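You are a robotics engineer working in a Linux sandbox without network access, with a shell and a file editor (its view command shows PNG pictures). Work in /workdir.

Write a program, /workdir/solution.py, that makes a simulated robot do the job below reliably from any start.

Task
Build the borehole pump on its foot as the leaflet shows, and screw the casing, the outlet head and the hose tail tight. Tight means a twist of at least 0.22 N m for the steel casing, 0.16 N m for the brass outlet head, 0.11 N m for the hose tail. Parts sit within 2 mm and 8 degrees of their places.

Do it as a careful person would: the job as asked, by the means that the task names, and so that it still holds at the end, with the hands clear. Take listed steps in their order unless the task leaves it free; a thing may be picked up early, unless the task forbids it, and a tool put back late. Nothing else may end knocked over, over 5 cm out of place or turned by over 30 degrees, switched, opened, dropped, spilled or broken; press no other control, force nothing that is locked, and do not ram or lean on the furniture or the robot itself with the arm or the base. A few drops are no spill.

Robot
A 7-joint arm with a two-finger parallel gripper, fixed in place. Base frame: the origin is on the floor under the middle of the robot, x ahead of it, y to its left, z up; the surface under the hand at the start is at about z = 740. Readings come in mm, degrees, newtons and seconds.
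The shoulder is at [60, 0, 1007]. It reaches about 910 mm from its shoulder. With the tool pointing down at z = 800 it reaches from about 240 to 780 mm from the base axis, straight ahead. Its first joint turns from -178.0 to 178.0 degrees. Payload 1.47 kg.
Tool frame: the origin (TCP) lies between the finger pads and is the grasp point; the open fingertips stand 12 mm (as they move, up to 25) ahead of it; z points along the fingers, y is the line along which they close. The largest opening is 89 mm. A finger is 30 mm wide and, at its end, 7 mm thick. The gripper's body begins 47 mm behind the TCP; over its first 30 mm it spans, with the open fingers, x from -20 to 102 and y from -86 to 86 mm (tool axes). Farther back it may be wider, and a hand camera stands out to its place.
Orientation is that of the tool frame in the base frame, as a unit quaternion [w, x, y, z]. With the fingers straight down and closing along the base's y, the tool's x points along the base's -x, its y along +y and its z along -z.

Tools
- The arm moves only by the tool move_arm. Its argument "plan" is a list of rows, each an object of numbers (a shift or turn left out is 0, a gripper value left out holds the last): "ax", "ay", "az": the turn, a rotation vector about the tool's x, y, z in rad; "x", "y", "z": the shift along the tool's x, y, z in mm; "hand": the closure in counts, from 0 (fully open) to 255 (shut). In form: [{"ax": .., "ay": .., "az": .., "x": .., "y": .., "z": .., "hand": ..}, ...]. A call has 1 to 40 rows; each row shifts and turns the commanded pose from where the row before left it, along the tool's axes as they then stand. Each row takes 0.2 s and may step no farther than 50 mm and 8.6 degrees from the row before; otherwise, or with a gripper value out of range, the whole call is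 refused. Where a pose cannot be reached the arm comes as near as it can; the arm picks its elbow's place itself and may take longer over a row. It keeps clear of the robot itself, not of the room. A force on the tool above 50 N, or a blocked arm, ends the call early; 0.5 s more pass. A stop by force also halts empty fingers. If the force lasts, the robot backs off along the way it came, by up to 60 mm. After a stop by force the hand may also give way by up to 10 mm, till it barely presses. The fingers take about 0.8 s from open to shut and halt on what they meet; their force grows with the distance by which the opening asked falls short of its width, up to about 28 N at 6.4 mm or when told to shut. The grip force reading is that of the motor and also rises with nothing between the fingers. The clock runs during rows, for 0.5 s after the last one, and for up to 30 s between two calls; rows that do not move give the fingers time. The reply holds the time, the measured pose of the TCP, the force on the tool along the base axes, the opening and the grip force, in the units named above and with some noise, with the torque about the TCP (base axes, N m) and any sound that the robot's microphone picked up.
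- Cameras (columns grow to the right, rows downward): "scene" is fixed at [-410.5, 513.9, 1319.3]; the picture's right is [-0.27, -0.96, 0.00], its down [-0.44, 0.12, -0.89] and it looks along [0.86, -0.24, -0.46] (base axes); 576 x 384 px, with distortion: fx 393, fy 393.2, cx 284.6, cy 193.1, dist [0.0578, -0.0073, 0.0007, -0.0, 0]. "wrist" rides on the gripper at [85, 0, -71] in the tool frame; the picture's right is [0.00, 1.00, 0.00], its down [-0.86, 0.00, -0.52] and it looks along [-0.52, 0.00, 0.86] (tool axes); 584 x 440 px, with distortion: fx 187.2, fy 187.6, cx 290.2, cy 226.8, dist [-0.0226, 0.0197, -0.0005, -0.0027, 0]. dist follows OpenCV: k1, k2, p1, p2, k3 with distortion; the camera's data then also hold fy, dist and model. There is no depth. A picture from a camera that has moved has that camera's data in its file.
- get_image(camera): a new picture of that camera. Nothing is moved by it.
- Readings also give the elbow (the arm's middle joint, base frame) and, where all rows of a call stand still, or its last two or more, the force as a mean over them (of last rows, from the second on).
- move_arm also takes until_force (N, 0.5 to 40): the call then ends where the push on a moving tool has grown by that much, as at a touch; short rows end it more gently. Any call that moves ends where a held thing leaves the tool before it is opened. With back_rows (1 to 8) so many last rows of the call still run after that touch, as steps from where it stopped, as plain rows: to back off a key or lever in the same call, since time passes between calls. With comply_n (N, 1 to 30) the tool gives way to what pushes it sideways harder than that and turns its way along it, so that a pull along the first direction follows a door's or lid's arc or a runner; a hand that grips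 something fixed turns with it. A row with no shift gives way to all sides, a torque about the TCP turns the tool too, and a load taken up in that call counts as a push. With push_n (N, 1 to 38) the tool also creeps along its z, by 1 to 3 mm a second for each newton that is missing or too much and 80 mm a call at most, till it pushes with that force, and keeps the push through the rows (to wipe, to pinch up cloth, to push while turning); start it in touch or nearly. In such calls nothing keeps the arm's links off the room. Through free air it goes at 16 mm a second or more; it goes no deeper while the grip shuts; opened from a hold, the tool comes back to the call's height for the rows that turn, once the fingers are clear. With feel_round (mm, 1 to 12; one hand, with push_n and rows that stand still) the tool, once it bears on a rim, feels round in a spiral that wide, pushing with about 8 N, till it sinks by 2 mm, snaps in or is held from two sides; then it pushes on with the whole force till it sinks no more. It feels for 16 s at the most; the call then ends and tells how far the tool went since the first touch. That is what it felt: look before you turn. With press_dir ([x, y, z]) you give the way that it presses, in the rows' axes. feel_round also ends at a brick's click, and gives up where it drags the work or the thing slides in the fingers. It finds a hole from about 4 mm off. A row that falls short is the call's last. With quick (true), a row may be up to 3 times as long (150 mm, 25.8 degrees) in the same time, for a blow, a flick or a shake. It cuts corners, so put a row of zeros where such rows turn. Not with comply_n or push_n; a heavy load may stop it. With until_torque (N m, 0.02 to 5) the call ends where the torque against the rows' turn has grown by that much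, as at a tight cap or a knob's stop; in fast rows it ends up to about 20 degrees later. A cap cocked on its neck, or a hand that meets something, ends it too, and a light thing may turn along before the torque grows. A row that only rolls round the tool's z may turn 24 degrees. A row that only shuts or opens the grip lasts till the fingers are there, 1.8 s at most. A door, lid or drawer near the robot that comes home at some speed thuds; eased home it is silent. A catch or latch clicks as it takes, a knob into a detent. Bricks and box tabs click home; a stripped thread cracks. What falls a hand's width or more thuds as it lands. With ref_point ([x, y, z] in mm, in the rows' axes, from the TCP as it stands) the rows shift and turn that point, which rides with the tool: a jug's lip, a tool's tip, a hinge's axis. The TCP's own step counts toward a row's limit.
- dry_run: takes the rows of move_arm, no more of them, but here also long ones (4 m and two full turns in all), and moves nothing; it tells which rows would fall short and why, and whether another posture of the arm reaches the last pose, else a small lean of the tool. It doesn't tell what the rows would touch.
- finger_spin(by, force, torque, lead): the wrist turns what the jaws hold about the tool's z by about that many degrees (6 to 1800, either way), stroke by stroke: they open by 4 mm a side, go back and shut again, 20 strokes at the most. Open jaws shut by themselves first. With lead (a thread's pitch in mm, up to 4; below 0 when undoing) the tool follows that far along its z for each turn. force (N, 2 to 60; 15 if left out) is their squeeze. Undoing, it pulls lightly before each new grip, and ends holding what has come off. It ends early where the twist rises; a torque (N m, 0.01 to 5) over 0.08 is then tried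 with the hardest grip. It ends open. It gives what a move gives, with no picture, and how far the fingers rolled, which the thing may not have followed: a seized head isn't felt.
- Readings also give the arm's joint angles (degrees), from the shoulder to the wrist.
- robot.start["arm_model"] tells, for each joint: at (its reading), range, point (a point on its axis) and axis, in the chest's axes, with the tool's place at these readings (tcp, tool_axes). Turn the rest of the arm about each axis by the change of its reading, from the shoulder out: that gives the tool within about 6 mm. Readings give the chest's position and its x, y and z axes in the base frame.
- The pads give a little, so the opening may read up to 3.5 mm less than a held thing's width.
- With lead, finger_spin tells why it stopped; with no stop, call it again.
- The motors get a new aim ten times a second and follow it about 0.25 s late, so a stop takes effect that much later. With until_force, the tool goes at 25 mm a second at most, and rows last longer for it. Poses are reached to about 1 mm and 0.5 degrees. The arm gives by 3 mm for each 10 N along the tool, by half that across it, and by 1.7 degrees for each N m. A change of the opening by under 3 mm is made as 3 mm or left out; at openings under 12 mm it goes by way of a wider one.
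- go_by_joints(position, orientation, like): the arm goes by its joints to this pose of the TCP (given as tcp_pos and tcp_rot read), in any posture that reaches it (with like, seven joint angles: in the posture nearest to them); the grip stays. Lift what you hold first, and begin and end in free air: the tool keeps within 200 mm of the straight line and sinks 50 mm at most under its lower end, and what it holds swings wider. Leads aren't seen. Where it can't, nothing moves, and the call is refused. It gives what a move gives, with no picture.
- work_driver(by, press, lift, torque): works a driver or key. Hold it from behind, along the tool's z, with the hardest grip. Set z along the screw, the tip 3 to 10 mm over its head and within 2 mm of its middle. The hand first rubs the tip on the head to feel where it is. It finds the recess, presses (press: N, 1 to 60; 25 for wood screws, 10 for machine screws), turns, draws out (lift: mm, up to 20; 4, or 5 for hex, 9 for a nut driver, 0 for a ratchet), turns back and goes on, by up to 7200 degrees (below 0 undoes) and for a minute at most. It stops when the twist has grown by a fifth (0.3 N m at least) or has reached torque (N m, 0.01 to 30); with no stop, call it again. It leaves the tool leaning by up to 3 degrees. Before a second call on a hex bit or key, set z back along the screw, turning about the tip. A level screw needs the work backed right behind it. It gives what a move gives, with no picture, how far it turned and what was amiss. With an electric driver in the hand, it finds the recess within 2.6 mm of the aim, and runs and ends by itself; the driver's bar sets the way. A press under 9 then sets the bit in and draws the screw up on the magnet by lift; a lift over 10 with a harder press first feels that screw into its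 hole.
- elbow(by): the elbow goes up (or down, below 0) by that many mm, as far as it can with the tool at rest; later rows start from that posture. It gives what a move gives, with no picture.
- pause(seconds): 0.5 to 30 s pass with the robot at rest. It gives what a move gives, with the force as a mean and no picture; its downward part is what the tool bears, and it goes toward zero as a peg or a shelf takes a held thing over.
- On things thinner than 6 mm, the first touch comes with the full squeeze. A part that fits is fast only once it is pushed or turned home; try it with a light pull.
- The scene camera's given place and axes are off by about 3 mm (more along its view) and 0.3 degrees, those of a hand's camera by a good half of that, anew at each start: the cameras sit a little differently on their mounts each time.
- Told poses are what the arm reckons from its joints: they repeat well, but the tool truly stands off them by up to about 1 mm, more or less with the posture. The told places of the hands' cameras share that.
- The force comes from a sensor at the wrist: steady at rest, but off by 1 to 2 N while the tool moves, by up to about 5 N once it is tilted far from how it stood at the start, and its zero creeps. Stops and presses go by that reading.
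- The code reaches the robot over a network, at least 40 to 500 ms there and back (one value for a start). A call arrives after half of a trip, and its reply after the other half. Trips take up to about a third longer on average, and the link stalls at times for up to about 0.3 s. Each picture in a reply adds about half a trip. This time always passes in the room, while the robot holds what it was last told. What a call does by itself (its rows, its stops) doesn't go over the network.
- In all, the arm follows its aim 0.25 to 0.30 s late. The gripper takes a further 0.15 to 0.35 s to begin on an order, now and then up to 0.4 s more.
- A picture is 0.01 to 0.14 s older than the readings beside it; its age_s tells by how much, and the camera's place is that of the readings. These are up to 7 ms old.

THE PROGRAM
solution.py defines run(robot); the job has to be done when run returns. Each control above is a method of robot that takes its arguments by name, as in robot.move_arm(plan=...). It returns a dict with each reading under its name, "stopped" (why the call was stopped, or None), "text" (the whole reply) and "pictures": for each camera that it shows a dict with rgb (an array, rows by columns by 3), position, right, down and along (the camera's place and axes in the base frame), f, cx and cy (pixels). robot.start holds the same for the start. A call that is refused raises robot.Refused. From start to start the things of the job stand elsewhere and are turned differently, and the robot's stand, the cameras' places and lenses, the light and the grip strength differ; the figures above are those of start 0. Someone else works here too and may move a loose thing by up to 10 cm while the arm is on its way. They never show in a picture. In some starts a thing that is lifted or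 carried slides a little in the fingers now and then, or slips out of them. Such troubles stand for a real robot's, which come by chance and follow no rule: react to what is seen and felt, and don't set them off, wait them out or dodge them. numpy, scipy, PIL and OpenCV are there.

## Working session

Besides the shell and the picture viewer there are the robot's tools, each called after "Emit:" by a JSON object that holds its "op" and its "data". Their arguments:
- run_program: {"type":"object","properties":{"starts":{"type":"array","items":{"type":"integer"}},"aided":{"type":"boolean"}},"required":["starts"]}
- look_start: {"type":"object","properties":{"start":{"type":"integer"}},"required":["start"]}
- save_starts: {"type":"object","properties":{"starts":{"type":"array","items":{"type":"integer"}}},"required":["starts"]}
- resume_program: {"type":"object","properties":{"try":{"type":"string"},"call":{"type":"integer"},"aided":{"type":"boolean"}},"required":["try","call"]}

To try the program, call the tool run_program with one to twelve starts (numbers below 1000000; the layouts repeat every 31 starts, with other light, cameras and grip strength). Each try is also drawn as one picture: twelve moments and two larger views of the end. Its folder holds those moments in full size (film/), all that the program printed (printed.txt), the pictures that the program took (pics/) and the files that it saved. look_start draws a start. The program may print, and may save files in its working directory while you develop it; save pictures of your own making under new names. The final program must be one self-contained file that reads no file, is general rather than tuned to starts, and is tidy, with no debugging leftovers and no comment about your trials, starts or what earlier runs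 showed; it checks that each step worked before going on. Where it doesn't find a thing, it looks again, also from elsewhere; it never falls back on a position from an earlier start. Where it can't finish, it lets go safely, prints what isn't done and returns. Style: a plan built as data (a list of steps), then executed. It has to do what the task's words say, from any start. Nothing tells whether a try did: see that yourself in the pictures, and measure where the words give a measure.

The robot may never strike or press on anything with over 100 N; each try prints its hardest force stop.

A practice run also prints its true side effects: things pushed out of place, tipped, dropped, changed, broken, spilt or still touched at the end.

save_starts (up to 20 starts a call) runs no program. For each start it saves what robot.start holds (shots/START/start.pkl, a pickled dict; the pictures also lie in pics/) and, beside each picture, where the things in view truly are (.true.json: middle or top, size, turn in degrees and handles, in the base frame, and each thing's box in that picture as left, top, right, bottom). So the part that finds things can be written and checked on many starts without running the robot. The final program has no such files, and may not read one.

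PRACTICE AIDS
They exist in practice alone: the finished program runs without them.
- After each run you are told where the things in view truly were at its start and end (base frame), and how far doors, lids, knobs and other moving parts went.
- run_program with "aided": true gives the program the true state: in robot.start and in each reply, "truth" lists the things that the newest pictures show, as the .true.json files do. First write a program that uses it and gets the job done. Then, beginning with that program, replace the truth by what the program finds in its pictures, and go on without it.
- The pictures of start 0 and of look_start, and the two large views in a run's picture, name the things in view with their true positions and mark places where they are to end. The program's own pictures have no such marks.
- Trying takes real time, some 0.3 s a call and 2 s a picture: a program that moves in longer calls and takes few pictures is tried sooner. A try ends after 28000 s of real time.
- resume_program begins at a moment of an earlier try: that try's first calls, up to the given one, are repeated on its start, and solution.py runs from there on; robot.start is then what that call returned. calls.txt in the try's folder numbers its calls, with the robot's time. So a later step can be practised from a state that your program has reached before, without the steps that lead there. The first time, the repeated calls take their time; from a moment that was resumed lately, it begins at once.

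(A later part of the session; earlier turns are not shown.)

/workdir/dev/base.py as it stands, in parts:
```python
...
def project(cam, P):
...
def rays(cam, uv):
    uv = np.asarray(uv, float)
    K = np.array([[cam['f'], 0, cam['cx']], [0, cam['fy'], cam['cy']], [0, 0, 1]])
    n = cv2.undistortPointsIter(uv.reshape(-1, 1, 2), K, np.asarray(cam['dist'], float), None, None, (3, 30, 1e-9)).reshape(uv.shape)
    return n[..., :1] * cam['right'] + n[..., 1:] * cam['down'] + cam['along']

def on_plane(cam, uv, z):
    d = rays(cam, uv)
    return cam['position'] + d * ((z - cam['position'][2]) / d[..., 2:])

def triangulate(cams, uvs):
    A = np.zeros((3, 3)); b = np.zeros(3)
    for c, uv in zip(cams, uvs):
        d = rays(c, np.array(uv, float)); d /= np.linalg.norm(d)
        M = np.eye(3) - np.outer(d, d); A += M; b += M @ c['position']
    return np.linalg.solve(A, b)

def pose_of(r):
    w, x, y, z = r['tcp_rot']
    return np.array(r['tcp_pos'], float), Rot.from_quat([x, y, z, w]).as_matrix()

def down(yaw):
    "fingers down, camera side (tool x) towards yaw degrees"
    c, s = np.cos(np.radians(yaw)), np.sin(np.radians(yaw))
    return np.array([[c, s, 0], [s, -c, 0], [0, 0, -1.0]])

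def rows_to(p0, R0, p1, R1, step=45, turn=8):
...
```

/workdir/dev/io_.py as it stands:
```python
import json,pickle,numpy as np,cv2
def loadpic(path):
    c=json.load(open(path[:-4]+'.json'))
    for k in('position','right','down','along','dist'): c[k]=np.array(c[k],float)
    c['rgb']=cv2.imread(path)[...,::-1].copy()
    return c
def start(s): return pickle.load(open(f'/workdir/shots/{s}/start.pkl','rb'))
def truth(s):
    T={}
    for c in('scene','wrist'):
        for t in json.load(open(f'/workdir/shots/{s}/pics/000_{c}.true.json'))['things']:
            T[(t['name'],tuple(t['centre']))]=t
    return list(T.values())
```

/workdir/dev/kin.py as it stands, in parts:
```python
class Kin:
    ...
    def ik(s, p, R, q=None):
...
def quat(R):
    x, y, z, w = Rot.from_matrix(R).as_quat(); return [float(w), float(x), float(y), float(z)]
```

View /workdir/tmp/a.png

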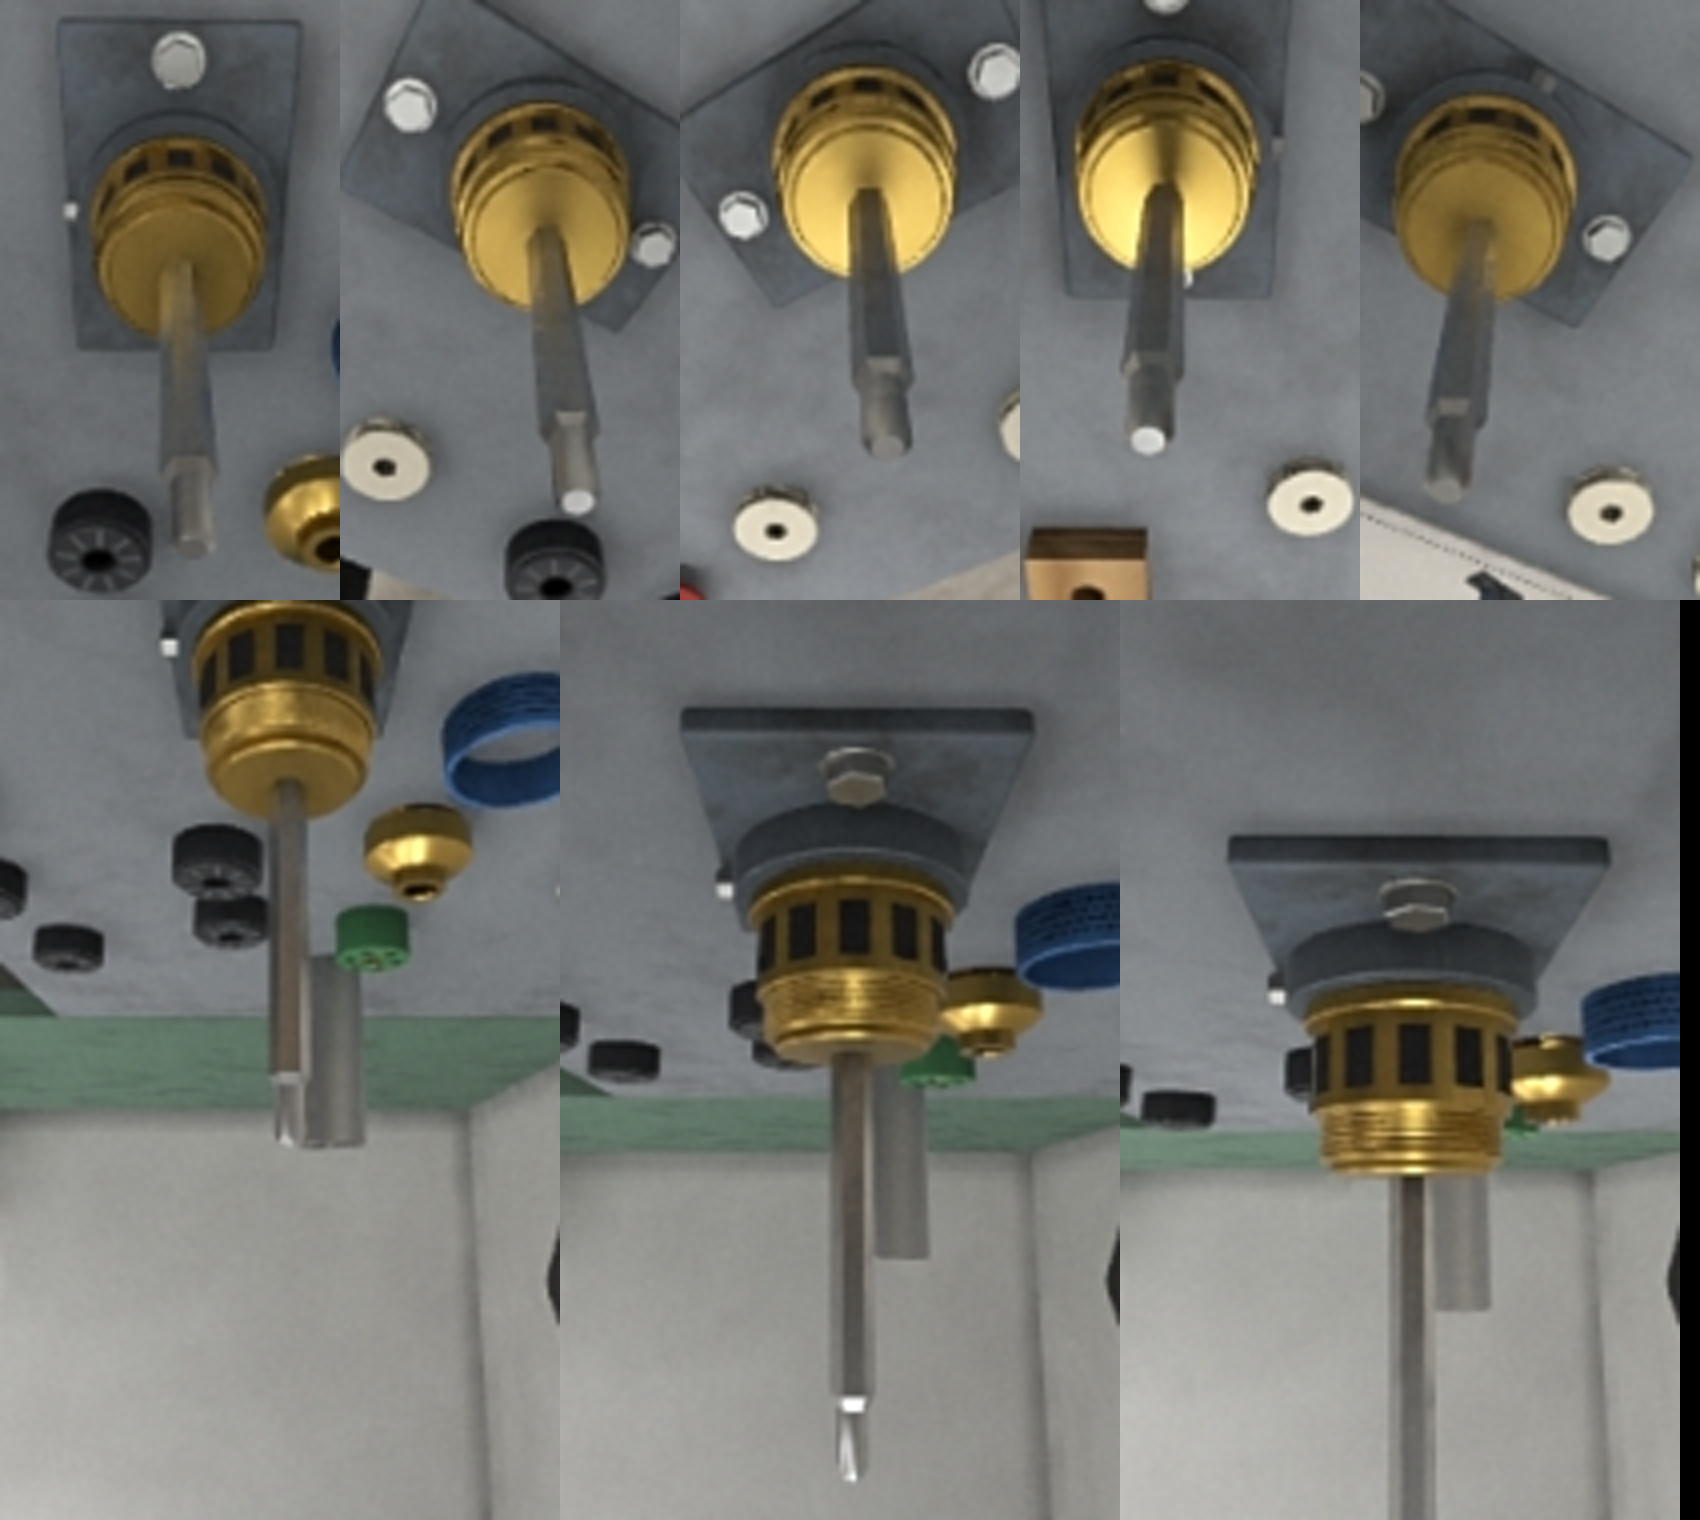

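View /workdir/tmp/b.png

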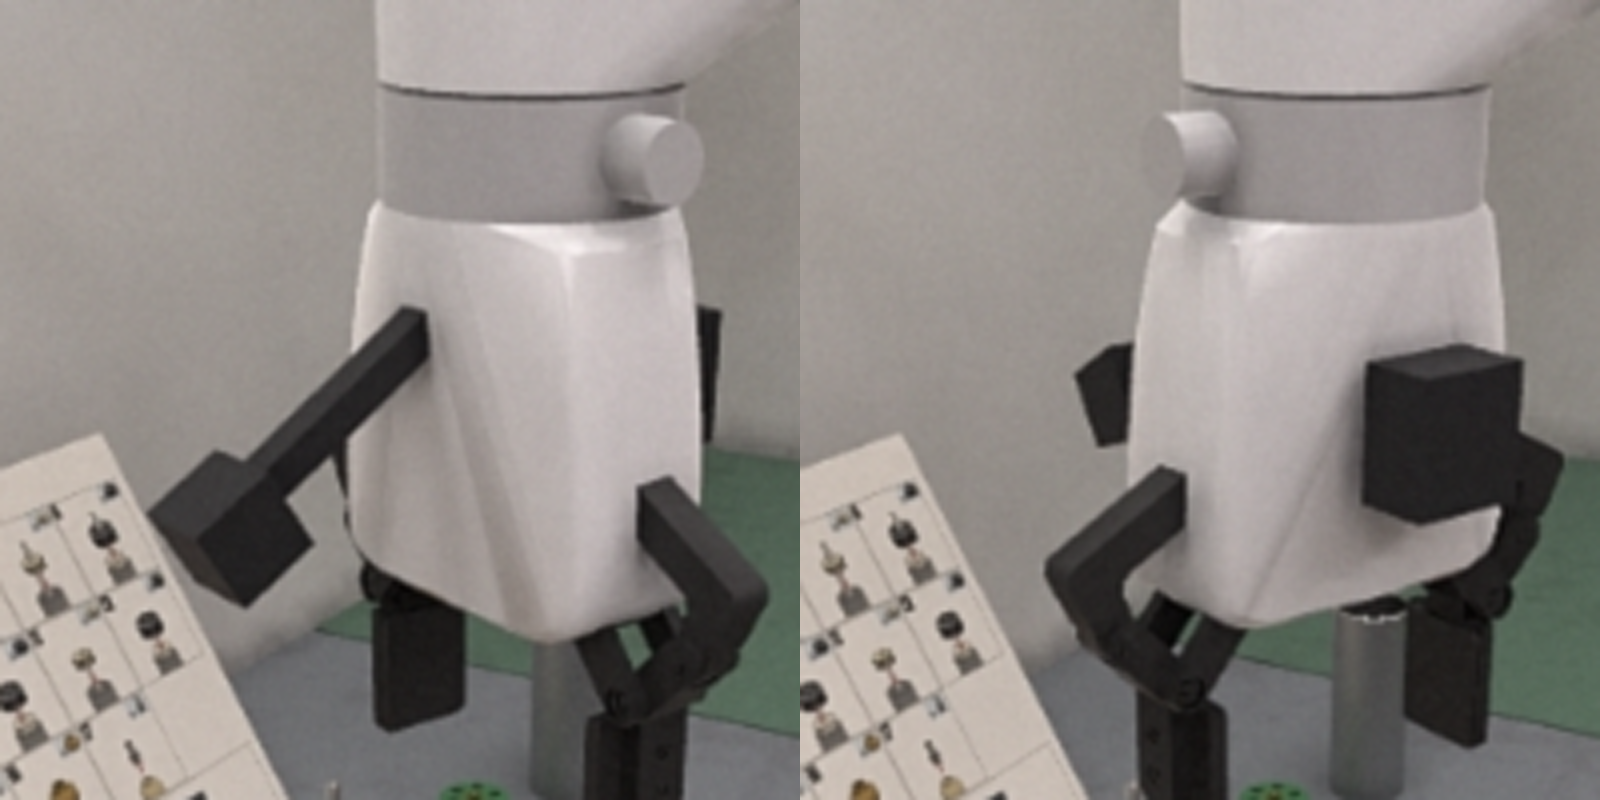

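```bash
cd /workdir; cat > tmp/m1.py <<'E'
import sys; sys.path.insert(0,'dev')
from io_ import *; from base import *; import glob
np.set_printoptions(precision=1,suppress=True)
C=[loadpic(x) for x in sorted(glob.glob('runs/005_start1/pics/*wrist.png'))[1:]]
def a(x,y): return np.array([250+(x%340+.5)/4-.5,140+(y+.5)/4-.5])
def b(x,y): return np.array([222+(x%560+.5)/4-.5,120+(y-600+.5)/4-.5])
uv=[a(195,545),a(578,501),a(886,442),a(1148,440),a(1446,488),b(285,1142),b(850,1480)]
T=triangulate(C[:7],uv); print(T,[project(c,T)-u for c,u in zip(C,uv)])
def prof(c,p):
    d=rays(c,p); o=c['position']
    t=((T[:2]-o[:2])@d[:2])/(d[:2]@d[:2]); P=o+t*d
    return np.array([np.linalg.norm(P[:2]-T[:2]),P[2]])
def front(c,p,r):
    d=rays(c,p); o=c['position']
    t=((T[:2]-o[:2])@d[:2])/(d[:2]@d[:2])-r/np.linalg.norm(d[:2]); return (o+t*d)[2]
c=C[7]
for n,p,q in [('collar',(1283,990),(1537,990)),('flange',(1305,1020),(1520,1020)),('body',(1311,1095),(1513,1095)),('thread',(1321,1135),(1504,1135)),('top',(1325,1163),(1499,1163)),('shaft',(1390,1300),(1436,1300))]:
    print(n,prof(c,b(*p)),prof(c,b(*q)))
for n,y,r in [('collar bot',922,35),('collar top',962,35),('flange bot',985,30),('flange top',1003,30),('slot bot',1025,28),('slot top',1083,28),('body top',1102,28),('thread top',1158,25),('top',1175,24)]:
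    print(n,front(c,b(1412,y),r))
c=C[6]
for n,p in [('hexL',(832,1390)),('hexR',(873,1390)),('hex end',(852,1398)),('jL',(836,1440)),('jR',(866,1440)),('tip',(850,1480))]: print(n,prof(c,b(*p)))
print('hex end',front(c,b(852,1398),5),front(c,b(852,1411),4))
for z in (746,747,748):
  print(z,on_plane(C[7],np.array([b(1229,860),b(1609,863)]),z),on_plane(C[7],np.array([b(1231,838),b(1607,840)]),740))
print(on_plane(C[0],np.array([a(57,19),a(301,21),a(77,350),a(275,350)]),746))
print('bolts',triangulate([C[0],C[1],C[2],C[6],C[7]],[a(179,64),a(411,108),a(743,217),b(857,790),b(1417,915)]),triangulate([C[1],C[2]],[a(654,247),a(996,75)]))
S=[loadpic(x) for x in sorted(glob.glob('runs/005_start1/pics/*scene.png'))[2:]]
def s(x,y): return np.array([170+(x%800+.5)/4-.5,(y+.5)/4-.5])
# tool-frame cameras
def tf(c,yaw):
    c=dict(c); R=down(yaw); c['position']=R.T@(c['position']-[260,330,1120])
    for k in('right','down','along'): c[k]=R.T@c[k]
    return c
A,B=tf(S[0],67),tf(S[1],-23)
print(A['position'],B['position'])
def plane(c,p,ax,v):
    d=rays(c,p); return c['position']+d*(v-c['position'][ax])/d[ax]
for n,p in dict(boxa=(1366,362),boxb=(1421,378),boxc=(1421,522),boxd=(1364,502)).items(): print(n,[plane(B,s(*p),1,y) for y in (-20,-17,17,20)])
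E
python3 tmp/m1.py
```

```text
[519.5  40.4 912. ] [array([-0.8,  0.6]), array([-0.6,  0.3]), array([0.3, 1.7]), array([ 0.8, -0.2]), array([0.5, 0.2]), array([1.3, 0.5]), array([ 0.8, -1.9])]
collar [ 35.8 755.2] [ 34.6 755.6]
flange [ 29.6 763.2] [ 29.7 763.6]
body [ 27.4 783.7] [ 27. 784.]
thread [ 24.5 794.3] [ 24.3 794.5]
top [ 23.3 801.6] [ 22.7 801.8]
shaft [  6.  836.1] [  5.7 836.1]
collar bot 747.2414651415806
collar top 757.2356302942703
flange bot 761.3266274350219
flange top 765.798861841491
slot bot 770.6946895082551
slot top 784.7176874468075
body top 789.2013813795515
thread top 801.9115820896355
top 805.7672057169632
hexL [  5.4 892.9]
hexR [  5.1 892.9]
hex end [  0.3 894.8]
jL [  4.3 904.6]
jR [  3.2 904.6]
tip [  0.8 913.7]
hex end 893.7240796756291 896.9321753880619
746 [[481.4 105.1 746. ]
 [557.7 104.1 746. ]] [[481.  102.8 740. ]
 [558.3 102.4 740. ]]
747 [[481.9 107.1 747. ]
 [557.1 106.2 747. ]] [[481.  102.8 740. ]
 [558.3 102.4 740. ]]
748 [[482.3 109.1 748. ]
 [556.5 108.2 748. ]] [[481.  102.8 740. ]
 [558.3 102.4 740. ]]
[[480.5 103.3 746. ]
 [558.8 103.  746. ]
 [479.8 -20.4 746. ]
 [560.  -20.2 746. ]]
bolts [520.1  90.1 751.8] [519.9  -9.4 750.4]
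[ 310.8 -374.  -224.4] [-374.  -310.8 -224.4]
boxa [array([ -38.1,  -20. , -115.3]), array([ -34.6,  -17. , -114.2]), array([   4.7,   17. , -101.5]), array([   8.1,   20. , -100.3])]
boxb [array([ -58. ,  -20. , -115.4]), array([ -54.8,  -17. , -114.3]), array([ -17.8,   17. , -101.6]), array([ -14.6,   20. , -100.4])]
boxc [array([-60.1, -20. , -80.6]), array([-56.9, -17. , -79.1]), array([-20.2,  17. , -62.3]), array([-17. ,  20. , -60.8])]
boxd [array([-38.8, -20. , -80.2]), array([-35.3, -17. , -78.7]), array([  3.9,  17. , -61.8]), array([  7.3,  20. , -60.3])]
```

```bash
cd /workdir; cat > dev/armx.py <<'E'

Z = np.array([0, 0, 1.])
def tool(yaw, tilt=0):
    "camera side towards yaw; tilt>0 swings the fingers towards yaw (camera on top)"
    return down(yaw) @ Rot.from_euler('y', tilt, degrees=True).as_matrix()

class A:
    def __init__(s, robot):
        s.robot = robot; s.r = robot.start; s.c = pose_of(s.r)
        s.K = Kin(robot.start) if 'arm_model' in robot.start else None
    def rep(s, tag):
        p, R = pose_of(s.r); pc, Rc = s.c
        print(tag, s.r['t'], p, 'err', np.round(p - pc, 1), np.round(np.degrees(Rot.from_matrix(R @ Rc.T).as_rotvec()), 1), s.r['stopped'], 'F', s.r['force'], s.r['wrist_torque'], 'o', s.r['opening'], s.r['finger_force'], {k: v for k, v in s.r.items() if k not in ('stopped', 'text', 't', 'tcp_pos', 'tcp_rot', 'force', 'wrist_torque', 'opening', 'finger_force', 'joint angles', 'elbow', 'chest position', 'chest axes', 'pictures', 'truth')})
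    def go(s, p, R=None, step=45, **k):
        p0, R0 = s.c; p = np.array(p, float); R = R0 if R is None else R
        s.r = s.robot.move_arm(plan=rows_to(p0, R0, p, R, step), **k); s.c = (p, R); s.rep('go')
        if s.r['stopped']: s.c = (pose_of(s.r)[0], R)
    def trim(s, p, R=None):
        R = s.c[1] if R is None else R
        s.c = pose_of(s.r); s.go(p, R)
    def jump(s, p, R):
        p = np.array(p, float); q, e = s.K.ik(p, R)
        s.r = s.robot.go_by_joints(position=list(map(float, p)), orientation=quat(R), like=list(map(float, q))); s.c = (p, R); s.rep('jump %s' % np.round(q))
    def hand(s, h, n=1):
        s.r = s.robot.move_arm(plan=[dict(hand=h)] * n); s.rep('hand %d' % h)
    def shot(s, c='wrist'):
        r = s.robot.get_image(camera=c); s.truth = r.get('truth'); return r['pictures'][c]
E
cat > dev/ex3.py <<'E'

def run(robot):
    a = A(robot)
    for h in (30, 60, 100, 140, 180, 220, 255, 140, 60, 0): a.hand(h)
    for (x, y, z), yaw in (((366, 238, 770), 60), ((589, 375, 786), 170), ((375, 31, 760), 140), ((357, -69, 765), 120), ((583, -229, 772), 160), ((590, -105, 777), -150), ((615, -20, 765), -80)):
        R = tool(yaw, -42)
        p = np.array([x, y, z + 35.]) + 12 * down(yaw)[:, 0]
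        try:
            a.jump([p[0], p[1], 1020], R)
        except robot.Refused as e:
            print(e); continue
        a.go(p + 30 * Z, R); a.go(p, R, until_force=5); a.shot(); a.go([p[0], p[1], 1020], R)
E
cat dev/base.py dev/kin.py dev/armx.py dev/ex3.py > solution.py; python3 -c "
from solution import *
print(tool(0,30))"
```

```text
[[ 0.8660254  0.         0.5      ]
 [ 0.        -1.         0.       ]
 [ 0.5        0.        -0.8660254]]
```

Emit:
{"op": "run_program", "data": {"starts": [1]}}

```text
start 1: the program ran to its end; ended at 74 s after 45 calls; force stops 0; side effects: none; picture: runs/006_start1/film.png
truly, at the start (base frame, mm): blue intake screen middle [615.0, -20.0, 751.0], turned -179.0 degrees; cream impeller middle [632.0, 167.0, 746.0], turned 70.0 degrees; black diffuser middle [357.0, -69.0, 751.0], turned -123.0 degrees; cream impeller middle [383.0, 164.0, 746.0], turned 19.0 degrees; black diffuser middle [486.0, -127.0, 751.0], turned 7.0 degrees; cream impeller middle [456.0, 206.0, 746.0], turned 48.0 degrees; black diffuser middle [490.0, -208.0, 751.0], turned -136.0 degrees; cream impeller middle [638.0, 246.0, 746.0], turned 98.0 degrees; black diffuser middle [372.0, -262.0, 751.0], turned -165.0 degrees; cream impeller middle [375.0, 31.0, 746.0], turned -138.0 degrees; black diffuser middle [348.0, -158.0, 751.0], turned -70.0 degrees; green shaft guide middle [583.0, -229.0, 755.0], turned 51.0 degrees; red poppet middle [366.0, 238.0, 755.0], turned -14.0 degrees; steel casing middle [560.0, -327.0, 812.0], turned 4.0 degrees; brass outlet head middle [590.0, -105.0, 758.0], turned 65.0 degrees; hose tail middle [589.0, 375.0, 763.0], turned -6.0 degrees
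truly, at the end (base frame, mm): blue intake screen middle [615.0, -20.0, 751.0], turned -179.0 degrees; cream impeller middle [632.0, 167.0, 746.0], turned 70.0 degrees; black diffuser middle [357.0, -69.0, 751.0], turned -123.0 degrees; cream impeller middle [383.0, 164.0, 746.0], turned 19.0 degrees; black diffuser middle [486.0, -127.0, 751.0], turned 7.0 degrees; cream impeller middle [456.0, 206.0, 746.0], turned 48.0 degrees; black diffuser middle [490.0, -208.0, 751.0], turned -136.0 degrees; cream impeller middle [638.0, 246.0, 746.0], turned 98.0 degrees; black diffuser middle [372.0, -262.0, 751.0], turned -165.0 degrees; cream impeller middle [375.0, 31.0, 746.0], turned -138.0 degrees; black diffuser middle [348.0, -158.0, 751.0], turned -70.0 degrees; green shaft guide middle [583.0, -229.0, 755.0], turned 51.0 degrees; red poppet middle [366.0, 238.0, 755.0], turned -14.0 degrees; steel casing middle [560.0, -327.0, 812.0], turned 4.0 degrees; brass outlet head middle [590.0, -105.0, 758.0], turned 65.0 degrees; hose tail middle [589.0, 375.0, 763.0], turned -6.0 degrees
.2 -0.2] [ 0.2 -0.1 -0.1] None F [0.0, 0.3, 0.4] [0.0, 0.02, -0.01] o 88.8 0.1 {"joints allow a turn about the tool's z of": [210.0, -130.0]}
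go 45.5 [ 350.   -58.4 1019.7] err [-1.   0.2 -0.3] [ 0.2 -0.1  0.1] None F [0.2, 0.3, 0.3] [0.0, 0.06, -0.04] o 88.8 0.1 {"joints allow a turn about the tool's z of": [140.0, -100.0]}
jump [-23.  -6.  -0. 134.  12.  10. 166.] 51.3 [ 571.8 -225.3 1020. ] err [ 0.1 -0.4  0. ] [-0.1  0.1 -0. ] None F [-0.5, 0.5, 0.3] [-0.04, -0.01, -0.02] o 88.8 0.2 {}
go 53.3 [ 571.2 -224.8  836.9] err [-0.5  0.1 -0.1] [ 0.1  0.1 -0.1] None F [-0.2, 0.0, 0.1] [0.0, 0.01, 0.0] o 88.8 0.1 {"joints allow a turn about the tool's z of": [130.0, -360.0]}
go 55.2 [ 572.2 -224.6  806.5] err [ 0.5  0.3 -0.5] [ 0.1 -0.  -0.1] None F [0.1, 0.0, 0.4] [0.02, 0.05, 0.0] o 88.8 0.1 {"joints allow a turn about the tool's z of": [130.0, -360.0]}
go 57.4 [ 571.1 -225.6 1019.1] err [-0.6 -0.7 -0.9] [-0.   0.2 -0. ] None F [-0.2, -0.2, -0.6] [0.0, -0.06, 0.02] o 88.8 0.1 {"joints allow a turn about the tool's z of": [10.0, -360.0]}
jump [-21.  -6.  -0. 126.  50.  43.  96.] 59.6 [ 579.8 -111.3 1020.1] err [ 0.2 -0.3  0.1] [-0.2 -0.2  0.1] None F [-0.1, 0.3, 0.0] [-0.02, -0.02, -0.02] o 88.8 0.1 {}
go 61.8 [ 579.7 -110.7  842.1] err [0.1 0.3 0.1] [-0.2 -0.1 -0. ] None F [-0.4, 0.4, 0.3] [-0.06, -0.01, -0.05] o 88.8 0.0 {"joints allow a turn about the tool's z of": [110.0, -230.0]}
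go 64.5 [ 580.2 -111.3  811.8] err [ 0.6 -0.3 -0.2] [-0.1 -0.1 -0. ] None F [-0.4, 0.3, 0.2] [-0.04, -0.02, -0.04] o 88.8 0.1 {"joints allow a turn about the tool's z of": [120.0, -230.0]}
go 66.3 [ 579.1 -111.2 1019.2] err [-0.5 -0.2 -0.8] [-0.2 -0.  -0. ] None F [-0.4, 0.4, -0.4] [-0.03, -0.09, -0.05] o 88.8 0.1 {"joints allow a turn about the tool's z of": [80.0, -270.0]}
jump [-19.  31.  -0.  72.  36.  98.  59.] 68.2 [ 616.7  -31.6 1020.7] err [-0.4  0.2  0.7] [ 0.  -0.3  0.1] None F [-0.1, 0.4, 0.2] [-0.03, -0.02, 0.01] o 88.8 0.1 {}
go 70.0 [617.1 -31.8 830.2] err [0.  0.  0.2] [ 0.3 -0.2  0. ] None F [-0.1, 0.3, -0.4] [0.01, -0.01, 0.0] o 88.8 0.1 {"joints allow a turn about the tool's z of": [130.0, -270.0]}
go 71.9 [617.  -31.9 800.1] err [-0.1 -0.1  0.1] [ 0.1 -0.2  0. ] None F [-0.3, 0.0, 0.0] [0.0, -0.04, -0.03] o 88.8 0.1 {"joints allow a turn about the tool's z of": [140.0, -270.0]}
go 73.7 [ 617.1  -32.1 1019.8] err [ 0.  -0.3 -0.2] [-0.  -0.1 -0.1] None F [0.2, 0.4, -1.0] [0.06, 0.02, 0.02] o 88.8 0.0 {"joints allow a turn about the tool's z of": [120.0, -280.0]}
```

```bash
cd /workdir; grep hand runs/006_start1/printed.txt | sed -e 's/\[.* o / /' | cut -c1-60; cat > tmp/m2.py <<'E'
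import sys; sys.path.insert(0,'dev')
from io_ import *; from base import *; import glob
C=[loadpic(x) for x in sorted(glob.glob('runs/006_start1/pics/*wrist.png'))[1:]]
P=((366, 238), (589, 375), (375, 31), (357, -69), (583, -229), (590, -105), (615, -20))
out=[]
for c,p in zip(C,P):
    p=np.array([*p,740.]); v=p-c['position']; v[2]=0; v/=np.linalg.norm(v); u=np.cross(v,[0,0,1])
    s=7; X,Y=np.meshgrid((np.arange(490)-245)/s,(420-np.arange(470))/s)
    W=p+X[...,None]*u+Y[...,None]*np.array([0,0,1.])
    m=project(c,W).astype(np.float32)
    im=cv2.remap(c['rgb'][...,::-1],m[...,0],m[...,1],cv2.INTER_CUBIC)
    im=np.clip(255*(im/255.)**0.7,0,255).astype(np.uint8)
    for z in range(0,60,5): cv2.line(im,(0,420-z*s),(25 if z%10==0 else 12,420-z*s),(0,255,255))
    for x in range(-30,31,5): cv2.line(im,(245+x*s,0),(245+x*s,25 if x%10==0 else 12),(0,255,255))
    out.append(im); print(np.round(c['position']-p))
out.append(out[0]*0)
cv2.imwrite('tmp/a.png',np.vstack([np.hstack(out[:4]),np.hstack(out[4:])]))
E
python3 tmp/m2.py
```

```text
hand 30 1.2  78.1 0.1 {'mean force': [-0.02, -0.02, 0.0], "j
hand 60 2.5  68.1 0.0 {'mean force': [0.01, -0.04, -0.01], "
hand 100 3.7  54.0 0.0 {'mean force': [0.05, -0.04, 0.05], "
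hand 140 5.2  40.0 0.1 {'mean force': [0.04, 0.01, 0.03], "j
hand 180 6.4  25.9 0.1 {'mean force': [0.07, 0.04, 0.01], "j
hand 220 7.8  11.8 0.1 {'mean force': [0.1, 0.06, 0.02], "jo
hand 255 9.1  0.0 22.2 {'mean force': [0.1, 0.08, 0.02], "jo
hand 140 10.7  40.0 0.1 {'mean force': [0.1, 0.06, 0.04], "j
hand 60 12.4  68.1 0.1 {'mean force': [0.1, 0.16, 0.04], "jo
hand 0 13.6  88.8 0.0 {'mean force': [0.1, 0.15, 0.06], "joi
[ 61. 106.  61.]
[-121.   21.   76.]
[-94.  78.  49.]
[-62. 106.  55.]
[-115.   42.   62.]
[-106.  -62.   67.]
[  21. -121.   55.]
```

View /workdir/tmp/a.png

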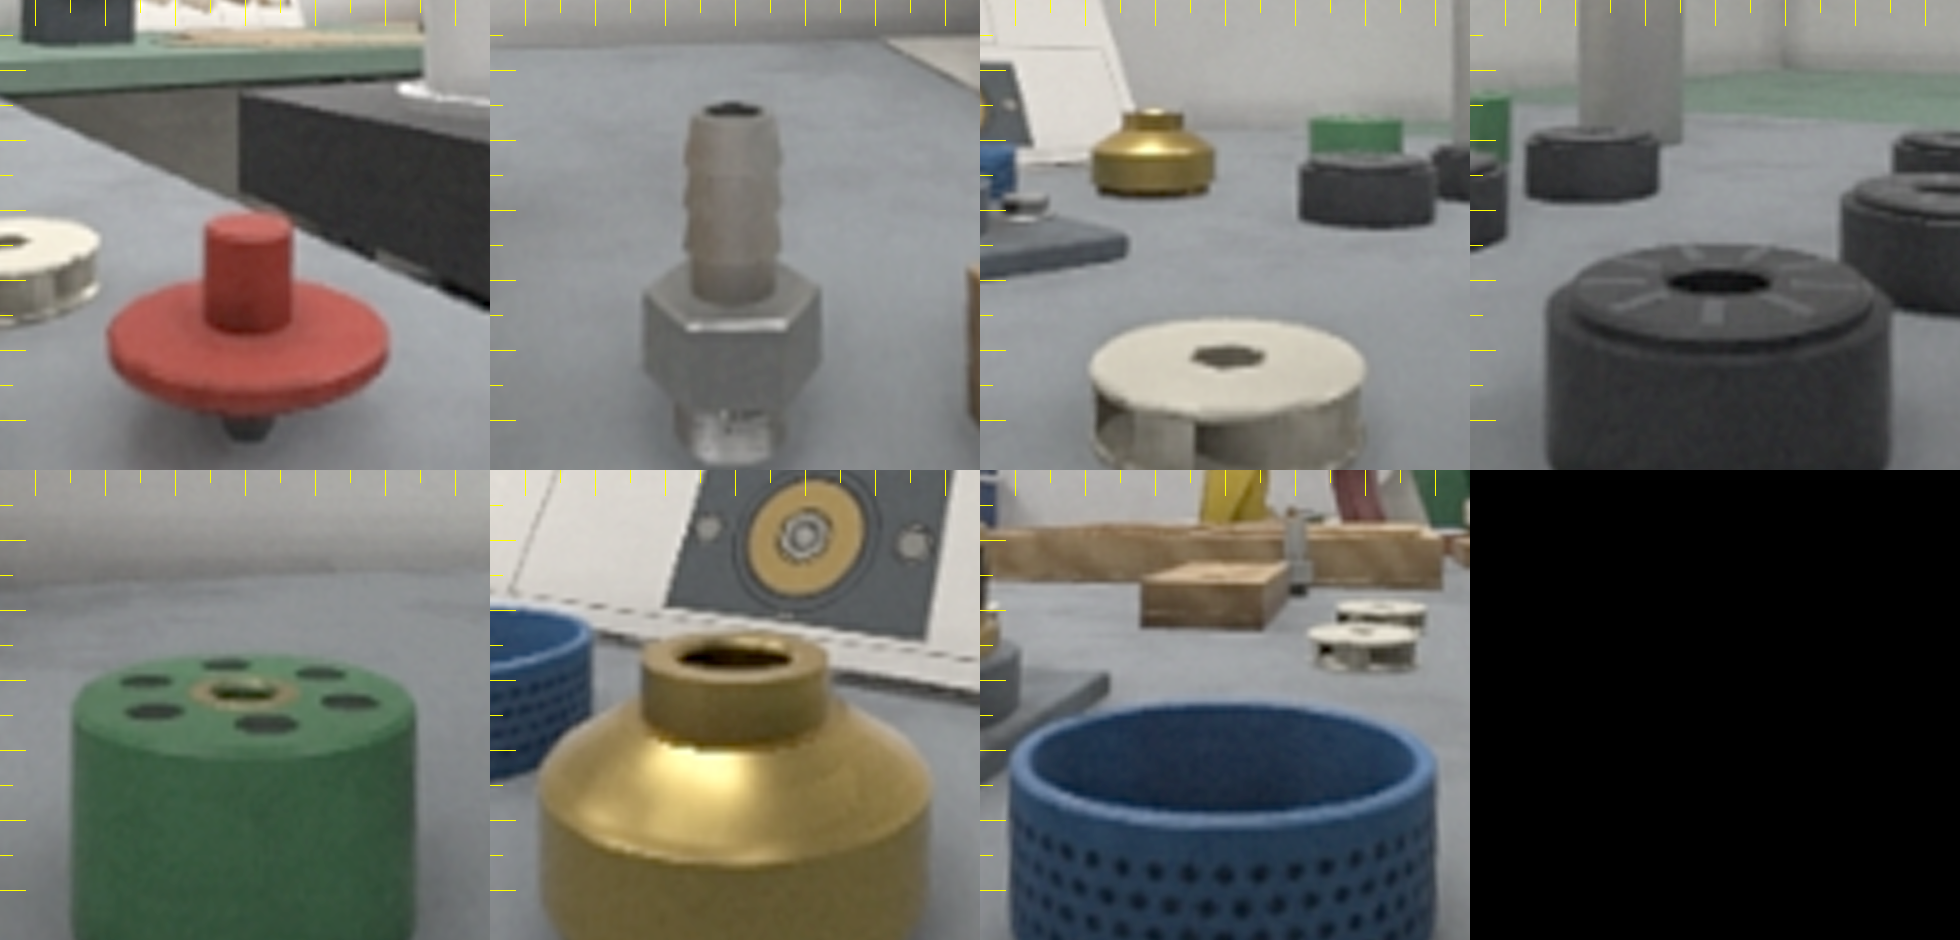

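```bash
cd /workdir; cat > dev/vis0.py <<'E'
from scipy.optimize import least_squares
from scipy.ndimage import map_coordinates
TABLE = 740.0
PROFILE = {
    'foot': [(30, 18), (30, 23), (27.4, 23), (27.4, 47), (24.5, 47), (24.5, 60), (23, 60), (23, 63)],
    'screen': [(30, 0), (30, 22)],
    'impeller': [(19.4, 0), (19.4, 11)],
    'diffuser': [(24.5, 0), (24.5, 19.5), (21.5, 22)],
    'guide': [(24.5, 0), (24.5, 29), (23.5, 30)],
    'poppet': [(3.5, 0), (3.5, 12), (20, 13), (20, 16), (6.2, 17), (6.2, 30)],
    'casing': [(27.5, 0), (27.5, 144)],
    'head': [(24.5, 0), (24.5, 5), (27.6, 5), (27.6, 18), (13, 28), (13, 35.6)],
    'tail': [(8, 0), (8, 9), (12, 9), (12, 20), (6.7, 20), (6.7, 46)],
}
ANG = np.linspace(0, 2 * np.pi, 72, endpoint=False)
def ring(r, z): return np.stack([r * np.cos(ANG), r * np.sin(ANG), np.full(len(ANG), float(z))], -1)

def outline(cam, profile, p, R, gap=2.0):
    rings = [ring(*x) for x in profile]
    hulls = []
    for a, b in zip(rings, rings[1:] or rings):
        P = np.vstack([a, b]); uv = project(cam, p + P @ R.T).astype(np.float32)
        i = cv2.convexHull(uv, returnPoints=False).ravel()
        hulls.append((P[i], uv[i]))
    pts, nrm = [], []
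    for k, (P, uv) in enumerate(hulls):
        P, uv = np.vstack([P, P[:1]]), np.vstack([uv, uv[:1]])
        e = np.diff(uv, axis=0); L = np.hypot(*e.T) + 1e-9; s = np.r_[0, np.cumsum(L)]
        t = np.arange(0.5, s[-1], gap); i = np.searchsorted(s, t) - 1; f = ((t - s[i]) / L[i])[:, None]
        Q = P[i] * (1 - f) + P[i + 1] * f; q = uv[i] * (1 - f) + uv[i + 1] * f
        n = np.stack([e[i, 1], -e[i, 0]], -1) / L[i, None]
        keep = [all(cv2.pointPolygonTest(h, (float(x), float(y)), True) < (0.05 if j > k else -0.05) for j, (_, h) in enumerate(hulls) if j != k) for x, y in q]
        pts.append(Q[keep]); nrm.append(n[keep])
    return np.vstack(pts), np.vstack(nrm)

def edges(f, uv, n, reach):
    t = np.arange(-reach - 1.5, reach + 1.51, 0.5)
    q = uv[:, None] + t[:, None] * n[:, None]
    v = map_coordinates(f, [q[..., 1], q[..., 0]], order=1, mode='nearest')
    g = v[:, :-4] - v[:, 4:]; t = t[2:-2]
    i = np.clip((g * np.exp(-0.5 * (t / (1.5 * reach)) ** 2)).argmax(1), 1, len(t) - 2); k = np.arange(len(uv))
    a, b, c = g[k, i - 1], g[k, i], g[k, i + 1]
    d = np.clip(0.5 * (a - c) / np.minimum(a - 2 * b + c, -1e-9), -1, 1)
    return uv + (t[i] + 0.5 * d)[:, None] * n, b

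def channels(cam):
    I = cv2.GaussianBlur(cam['rgb'].astype(np.float32), (0, 0), 0.6) + 6
    return I
E
cat > tmp/t1.py <<'E'
exec(open('dev/base.py').read()+open('dev/io_.py').read()+open('dev/vis0.py').read()); import glob
np.set_printoptions(precision=2,suppress=True)
C=[loadpic(x) for x in sorted(glob.glob('runs/005_start1/pics/*wrist.png'))[1:]]
def feat(c):
    I=channels(c); return (I[...,0]*.6+I[...,1]*.4-I[...,2])/I.mean(2)
def adj(c,x):
    c=dict(c); B=np.array([c['right'],c['down'],c['along']]).T
    c['position']=c['position']+B@x[:3]; B=B@Rot.from_rotvec(np.radians(x[3:6])).as_matrix()
    c['right'],c['down'],c['along']=B.T; return c
F=[feat(c) for c in C]
prof0=np.array(PROFILE['foot'],float)
def prof(x): 
    r1,r2,r3,r4,z0,z1,z2,z3,z4=x
    return [(r1,z0),(r1,z1),(r2,z1),(r2,z2),(r3,z2),(r3,z3),(r4,z3),(r4,z4)]
x=np.r_[519.7,41,np.zeros(6),30,27.4,24.5,23,18,23,47,60,63]; x0=x.copy()
sig=np.r_[5,5,1.7,1.7,1.7,.17,.17,.17,[2]*4,[3]*5]
for reach in (4,2,2,1.5):
    obs=[]
    for c,f in zip(C,F):
        cc=adj(c,x[2:8]); p=np.r_[x[:2],740]; pr=prof(x[8:])
        P,n=outline(cc,pr,p,np.eye(3)); m,g=edges(f,project(cc,p+P),n,reach); k=g>0.15
        P=P[k]; rr=np.hypot(P[:,0],P[:,1]); pa=np.array(pr)
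        idx=np.argmin(np.abs(rr[:,None]-pa[:,0])+np.abs(P[:,2:]-pa[:,1])*.3,1)
        obs.append((c,P,n[k],m[k],idx,rr,pa))
    def res(x):
        out=[]; pa=np.array(prof(x[8:]))
        for c,P,n,m,idx,rr,pa0 in obs:
            d=(pa-pa0)[idx]; Q=P*np.stack([1+d[:,0]/rr,1+d[:,0]/rr,np.ones(len(P))],1); Q[:,2]+=d[:,1]
            out.append(((project(adj(c,x[2:8]),np.r_[x[:2],740]+Q)-m)*n).sum(1)/.4)
        return np.r_[np.concatenate(out),(x-x0)/sig]
    s=least_squares(res,x,loss='soft_l1'); x=s.x; print(x,np.median(np.abs(s.fun))*.4)
ims=[]
for (c,P,n,m,*_) in obs:
    cc=adj(c,x[2:8]); u=project(cc,np.r_[x[:2],740]+P); o=(u.mean(0)-40).astype(int)
    im=cv2.resize(c['rgb'][o[1]:o[1]+80,o[0]:o[0]+80,::-1],None,fx=5,fy=5,interpolation=cv2.INTER_CUBIC)
    for a,b in zip(u,m):
        cv2.circle(im,tuple(((a-o+.5)*5).astype(int)),1,(0,0,255),-1); cv2.circle(im,tuple(((b-o+.5)*5).astype(int)),1,(0,255,0),-1)
    ims.append(im)
cv2.imwrite('tmp/a.png',np.vstack([np.hstack(ims[:4]),np.hstack(ims[4:])]))
def a(x,y): return np.array([250+(x%340+.5)/4-.5,140+(y+.5)/4-.5])
def b(x,y): return np.array([222+(x%560+.5)/4-.5,120+(y-600+.5)/4-.5])
uv=[a(195,545),a(578,501),a(886,442),a(1148,440),a(1446,488),b(285,1142),b(850,1480)]
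CC=[adj(c,x[2:8]) for c in C]
T=triangulate(CC[:7],uv); print(T,[project(c,T)-u for c,u in zip(CC,uv)])
E
python3 tmp/t1.py
```

```text
[519.68  40.2   -0.24  -2.74  -6.23  -1.12   0.06   0.04  30.51  26.67
  25.25  22.03  21.73  24.76  55.58  62.49  64.4 ] 0.3782588041368329
[519.67  40.2    0.11  -4.32  -7.24  -1.45  -0.     0.    30.74  26.55
  25.43  21.98  21.31  24.59  56.26  61.5   64.91] 0.375916155801555
[519.65  40.3    0.02  -1.25  -4.66  -0.68   0.01   0.04  30.58  26.08
  25.44  22.15  22.07  24.69  59.6   61.32  64.44] 0.36626495978975754
[519.66  40.36   0.2    0.07  -3.72  -0.35  -0.03   0.01  30.58  25.64
  25.41  22.28  22.45  24.66  61.72  61.05  64.13] 0.33859816494338985
[519.63  40.22 914.44] [array([-0.94,  0.67]), array([-0.79,  0.38]), array([-0.01,  1.9 ]), array([0.54, 0.07]), array([0.3 , 0.43]), array([1.29, 1.03]), array([ 0.73, -3.01])]
```

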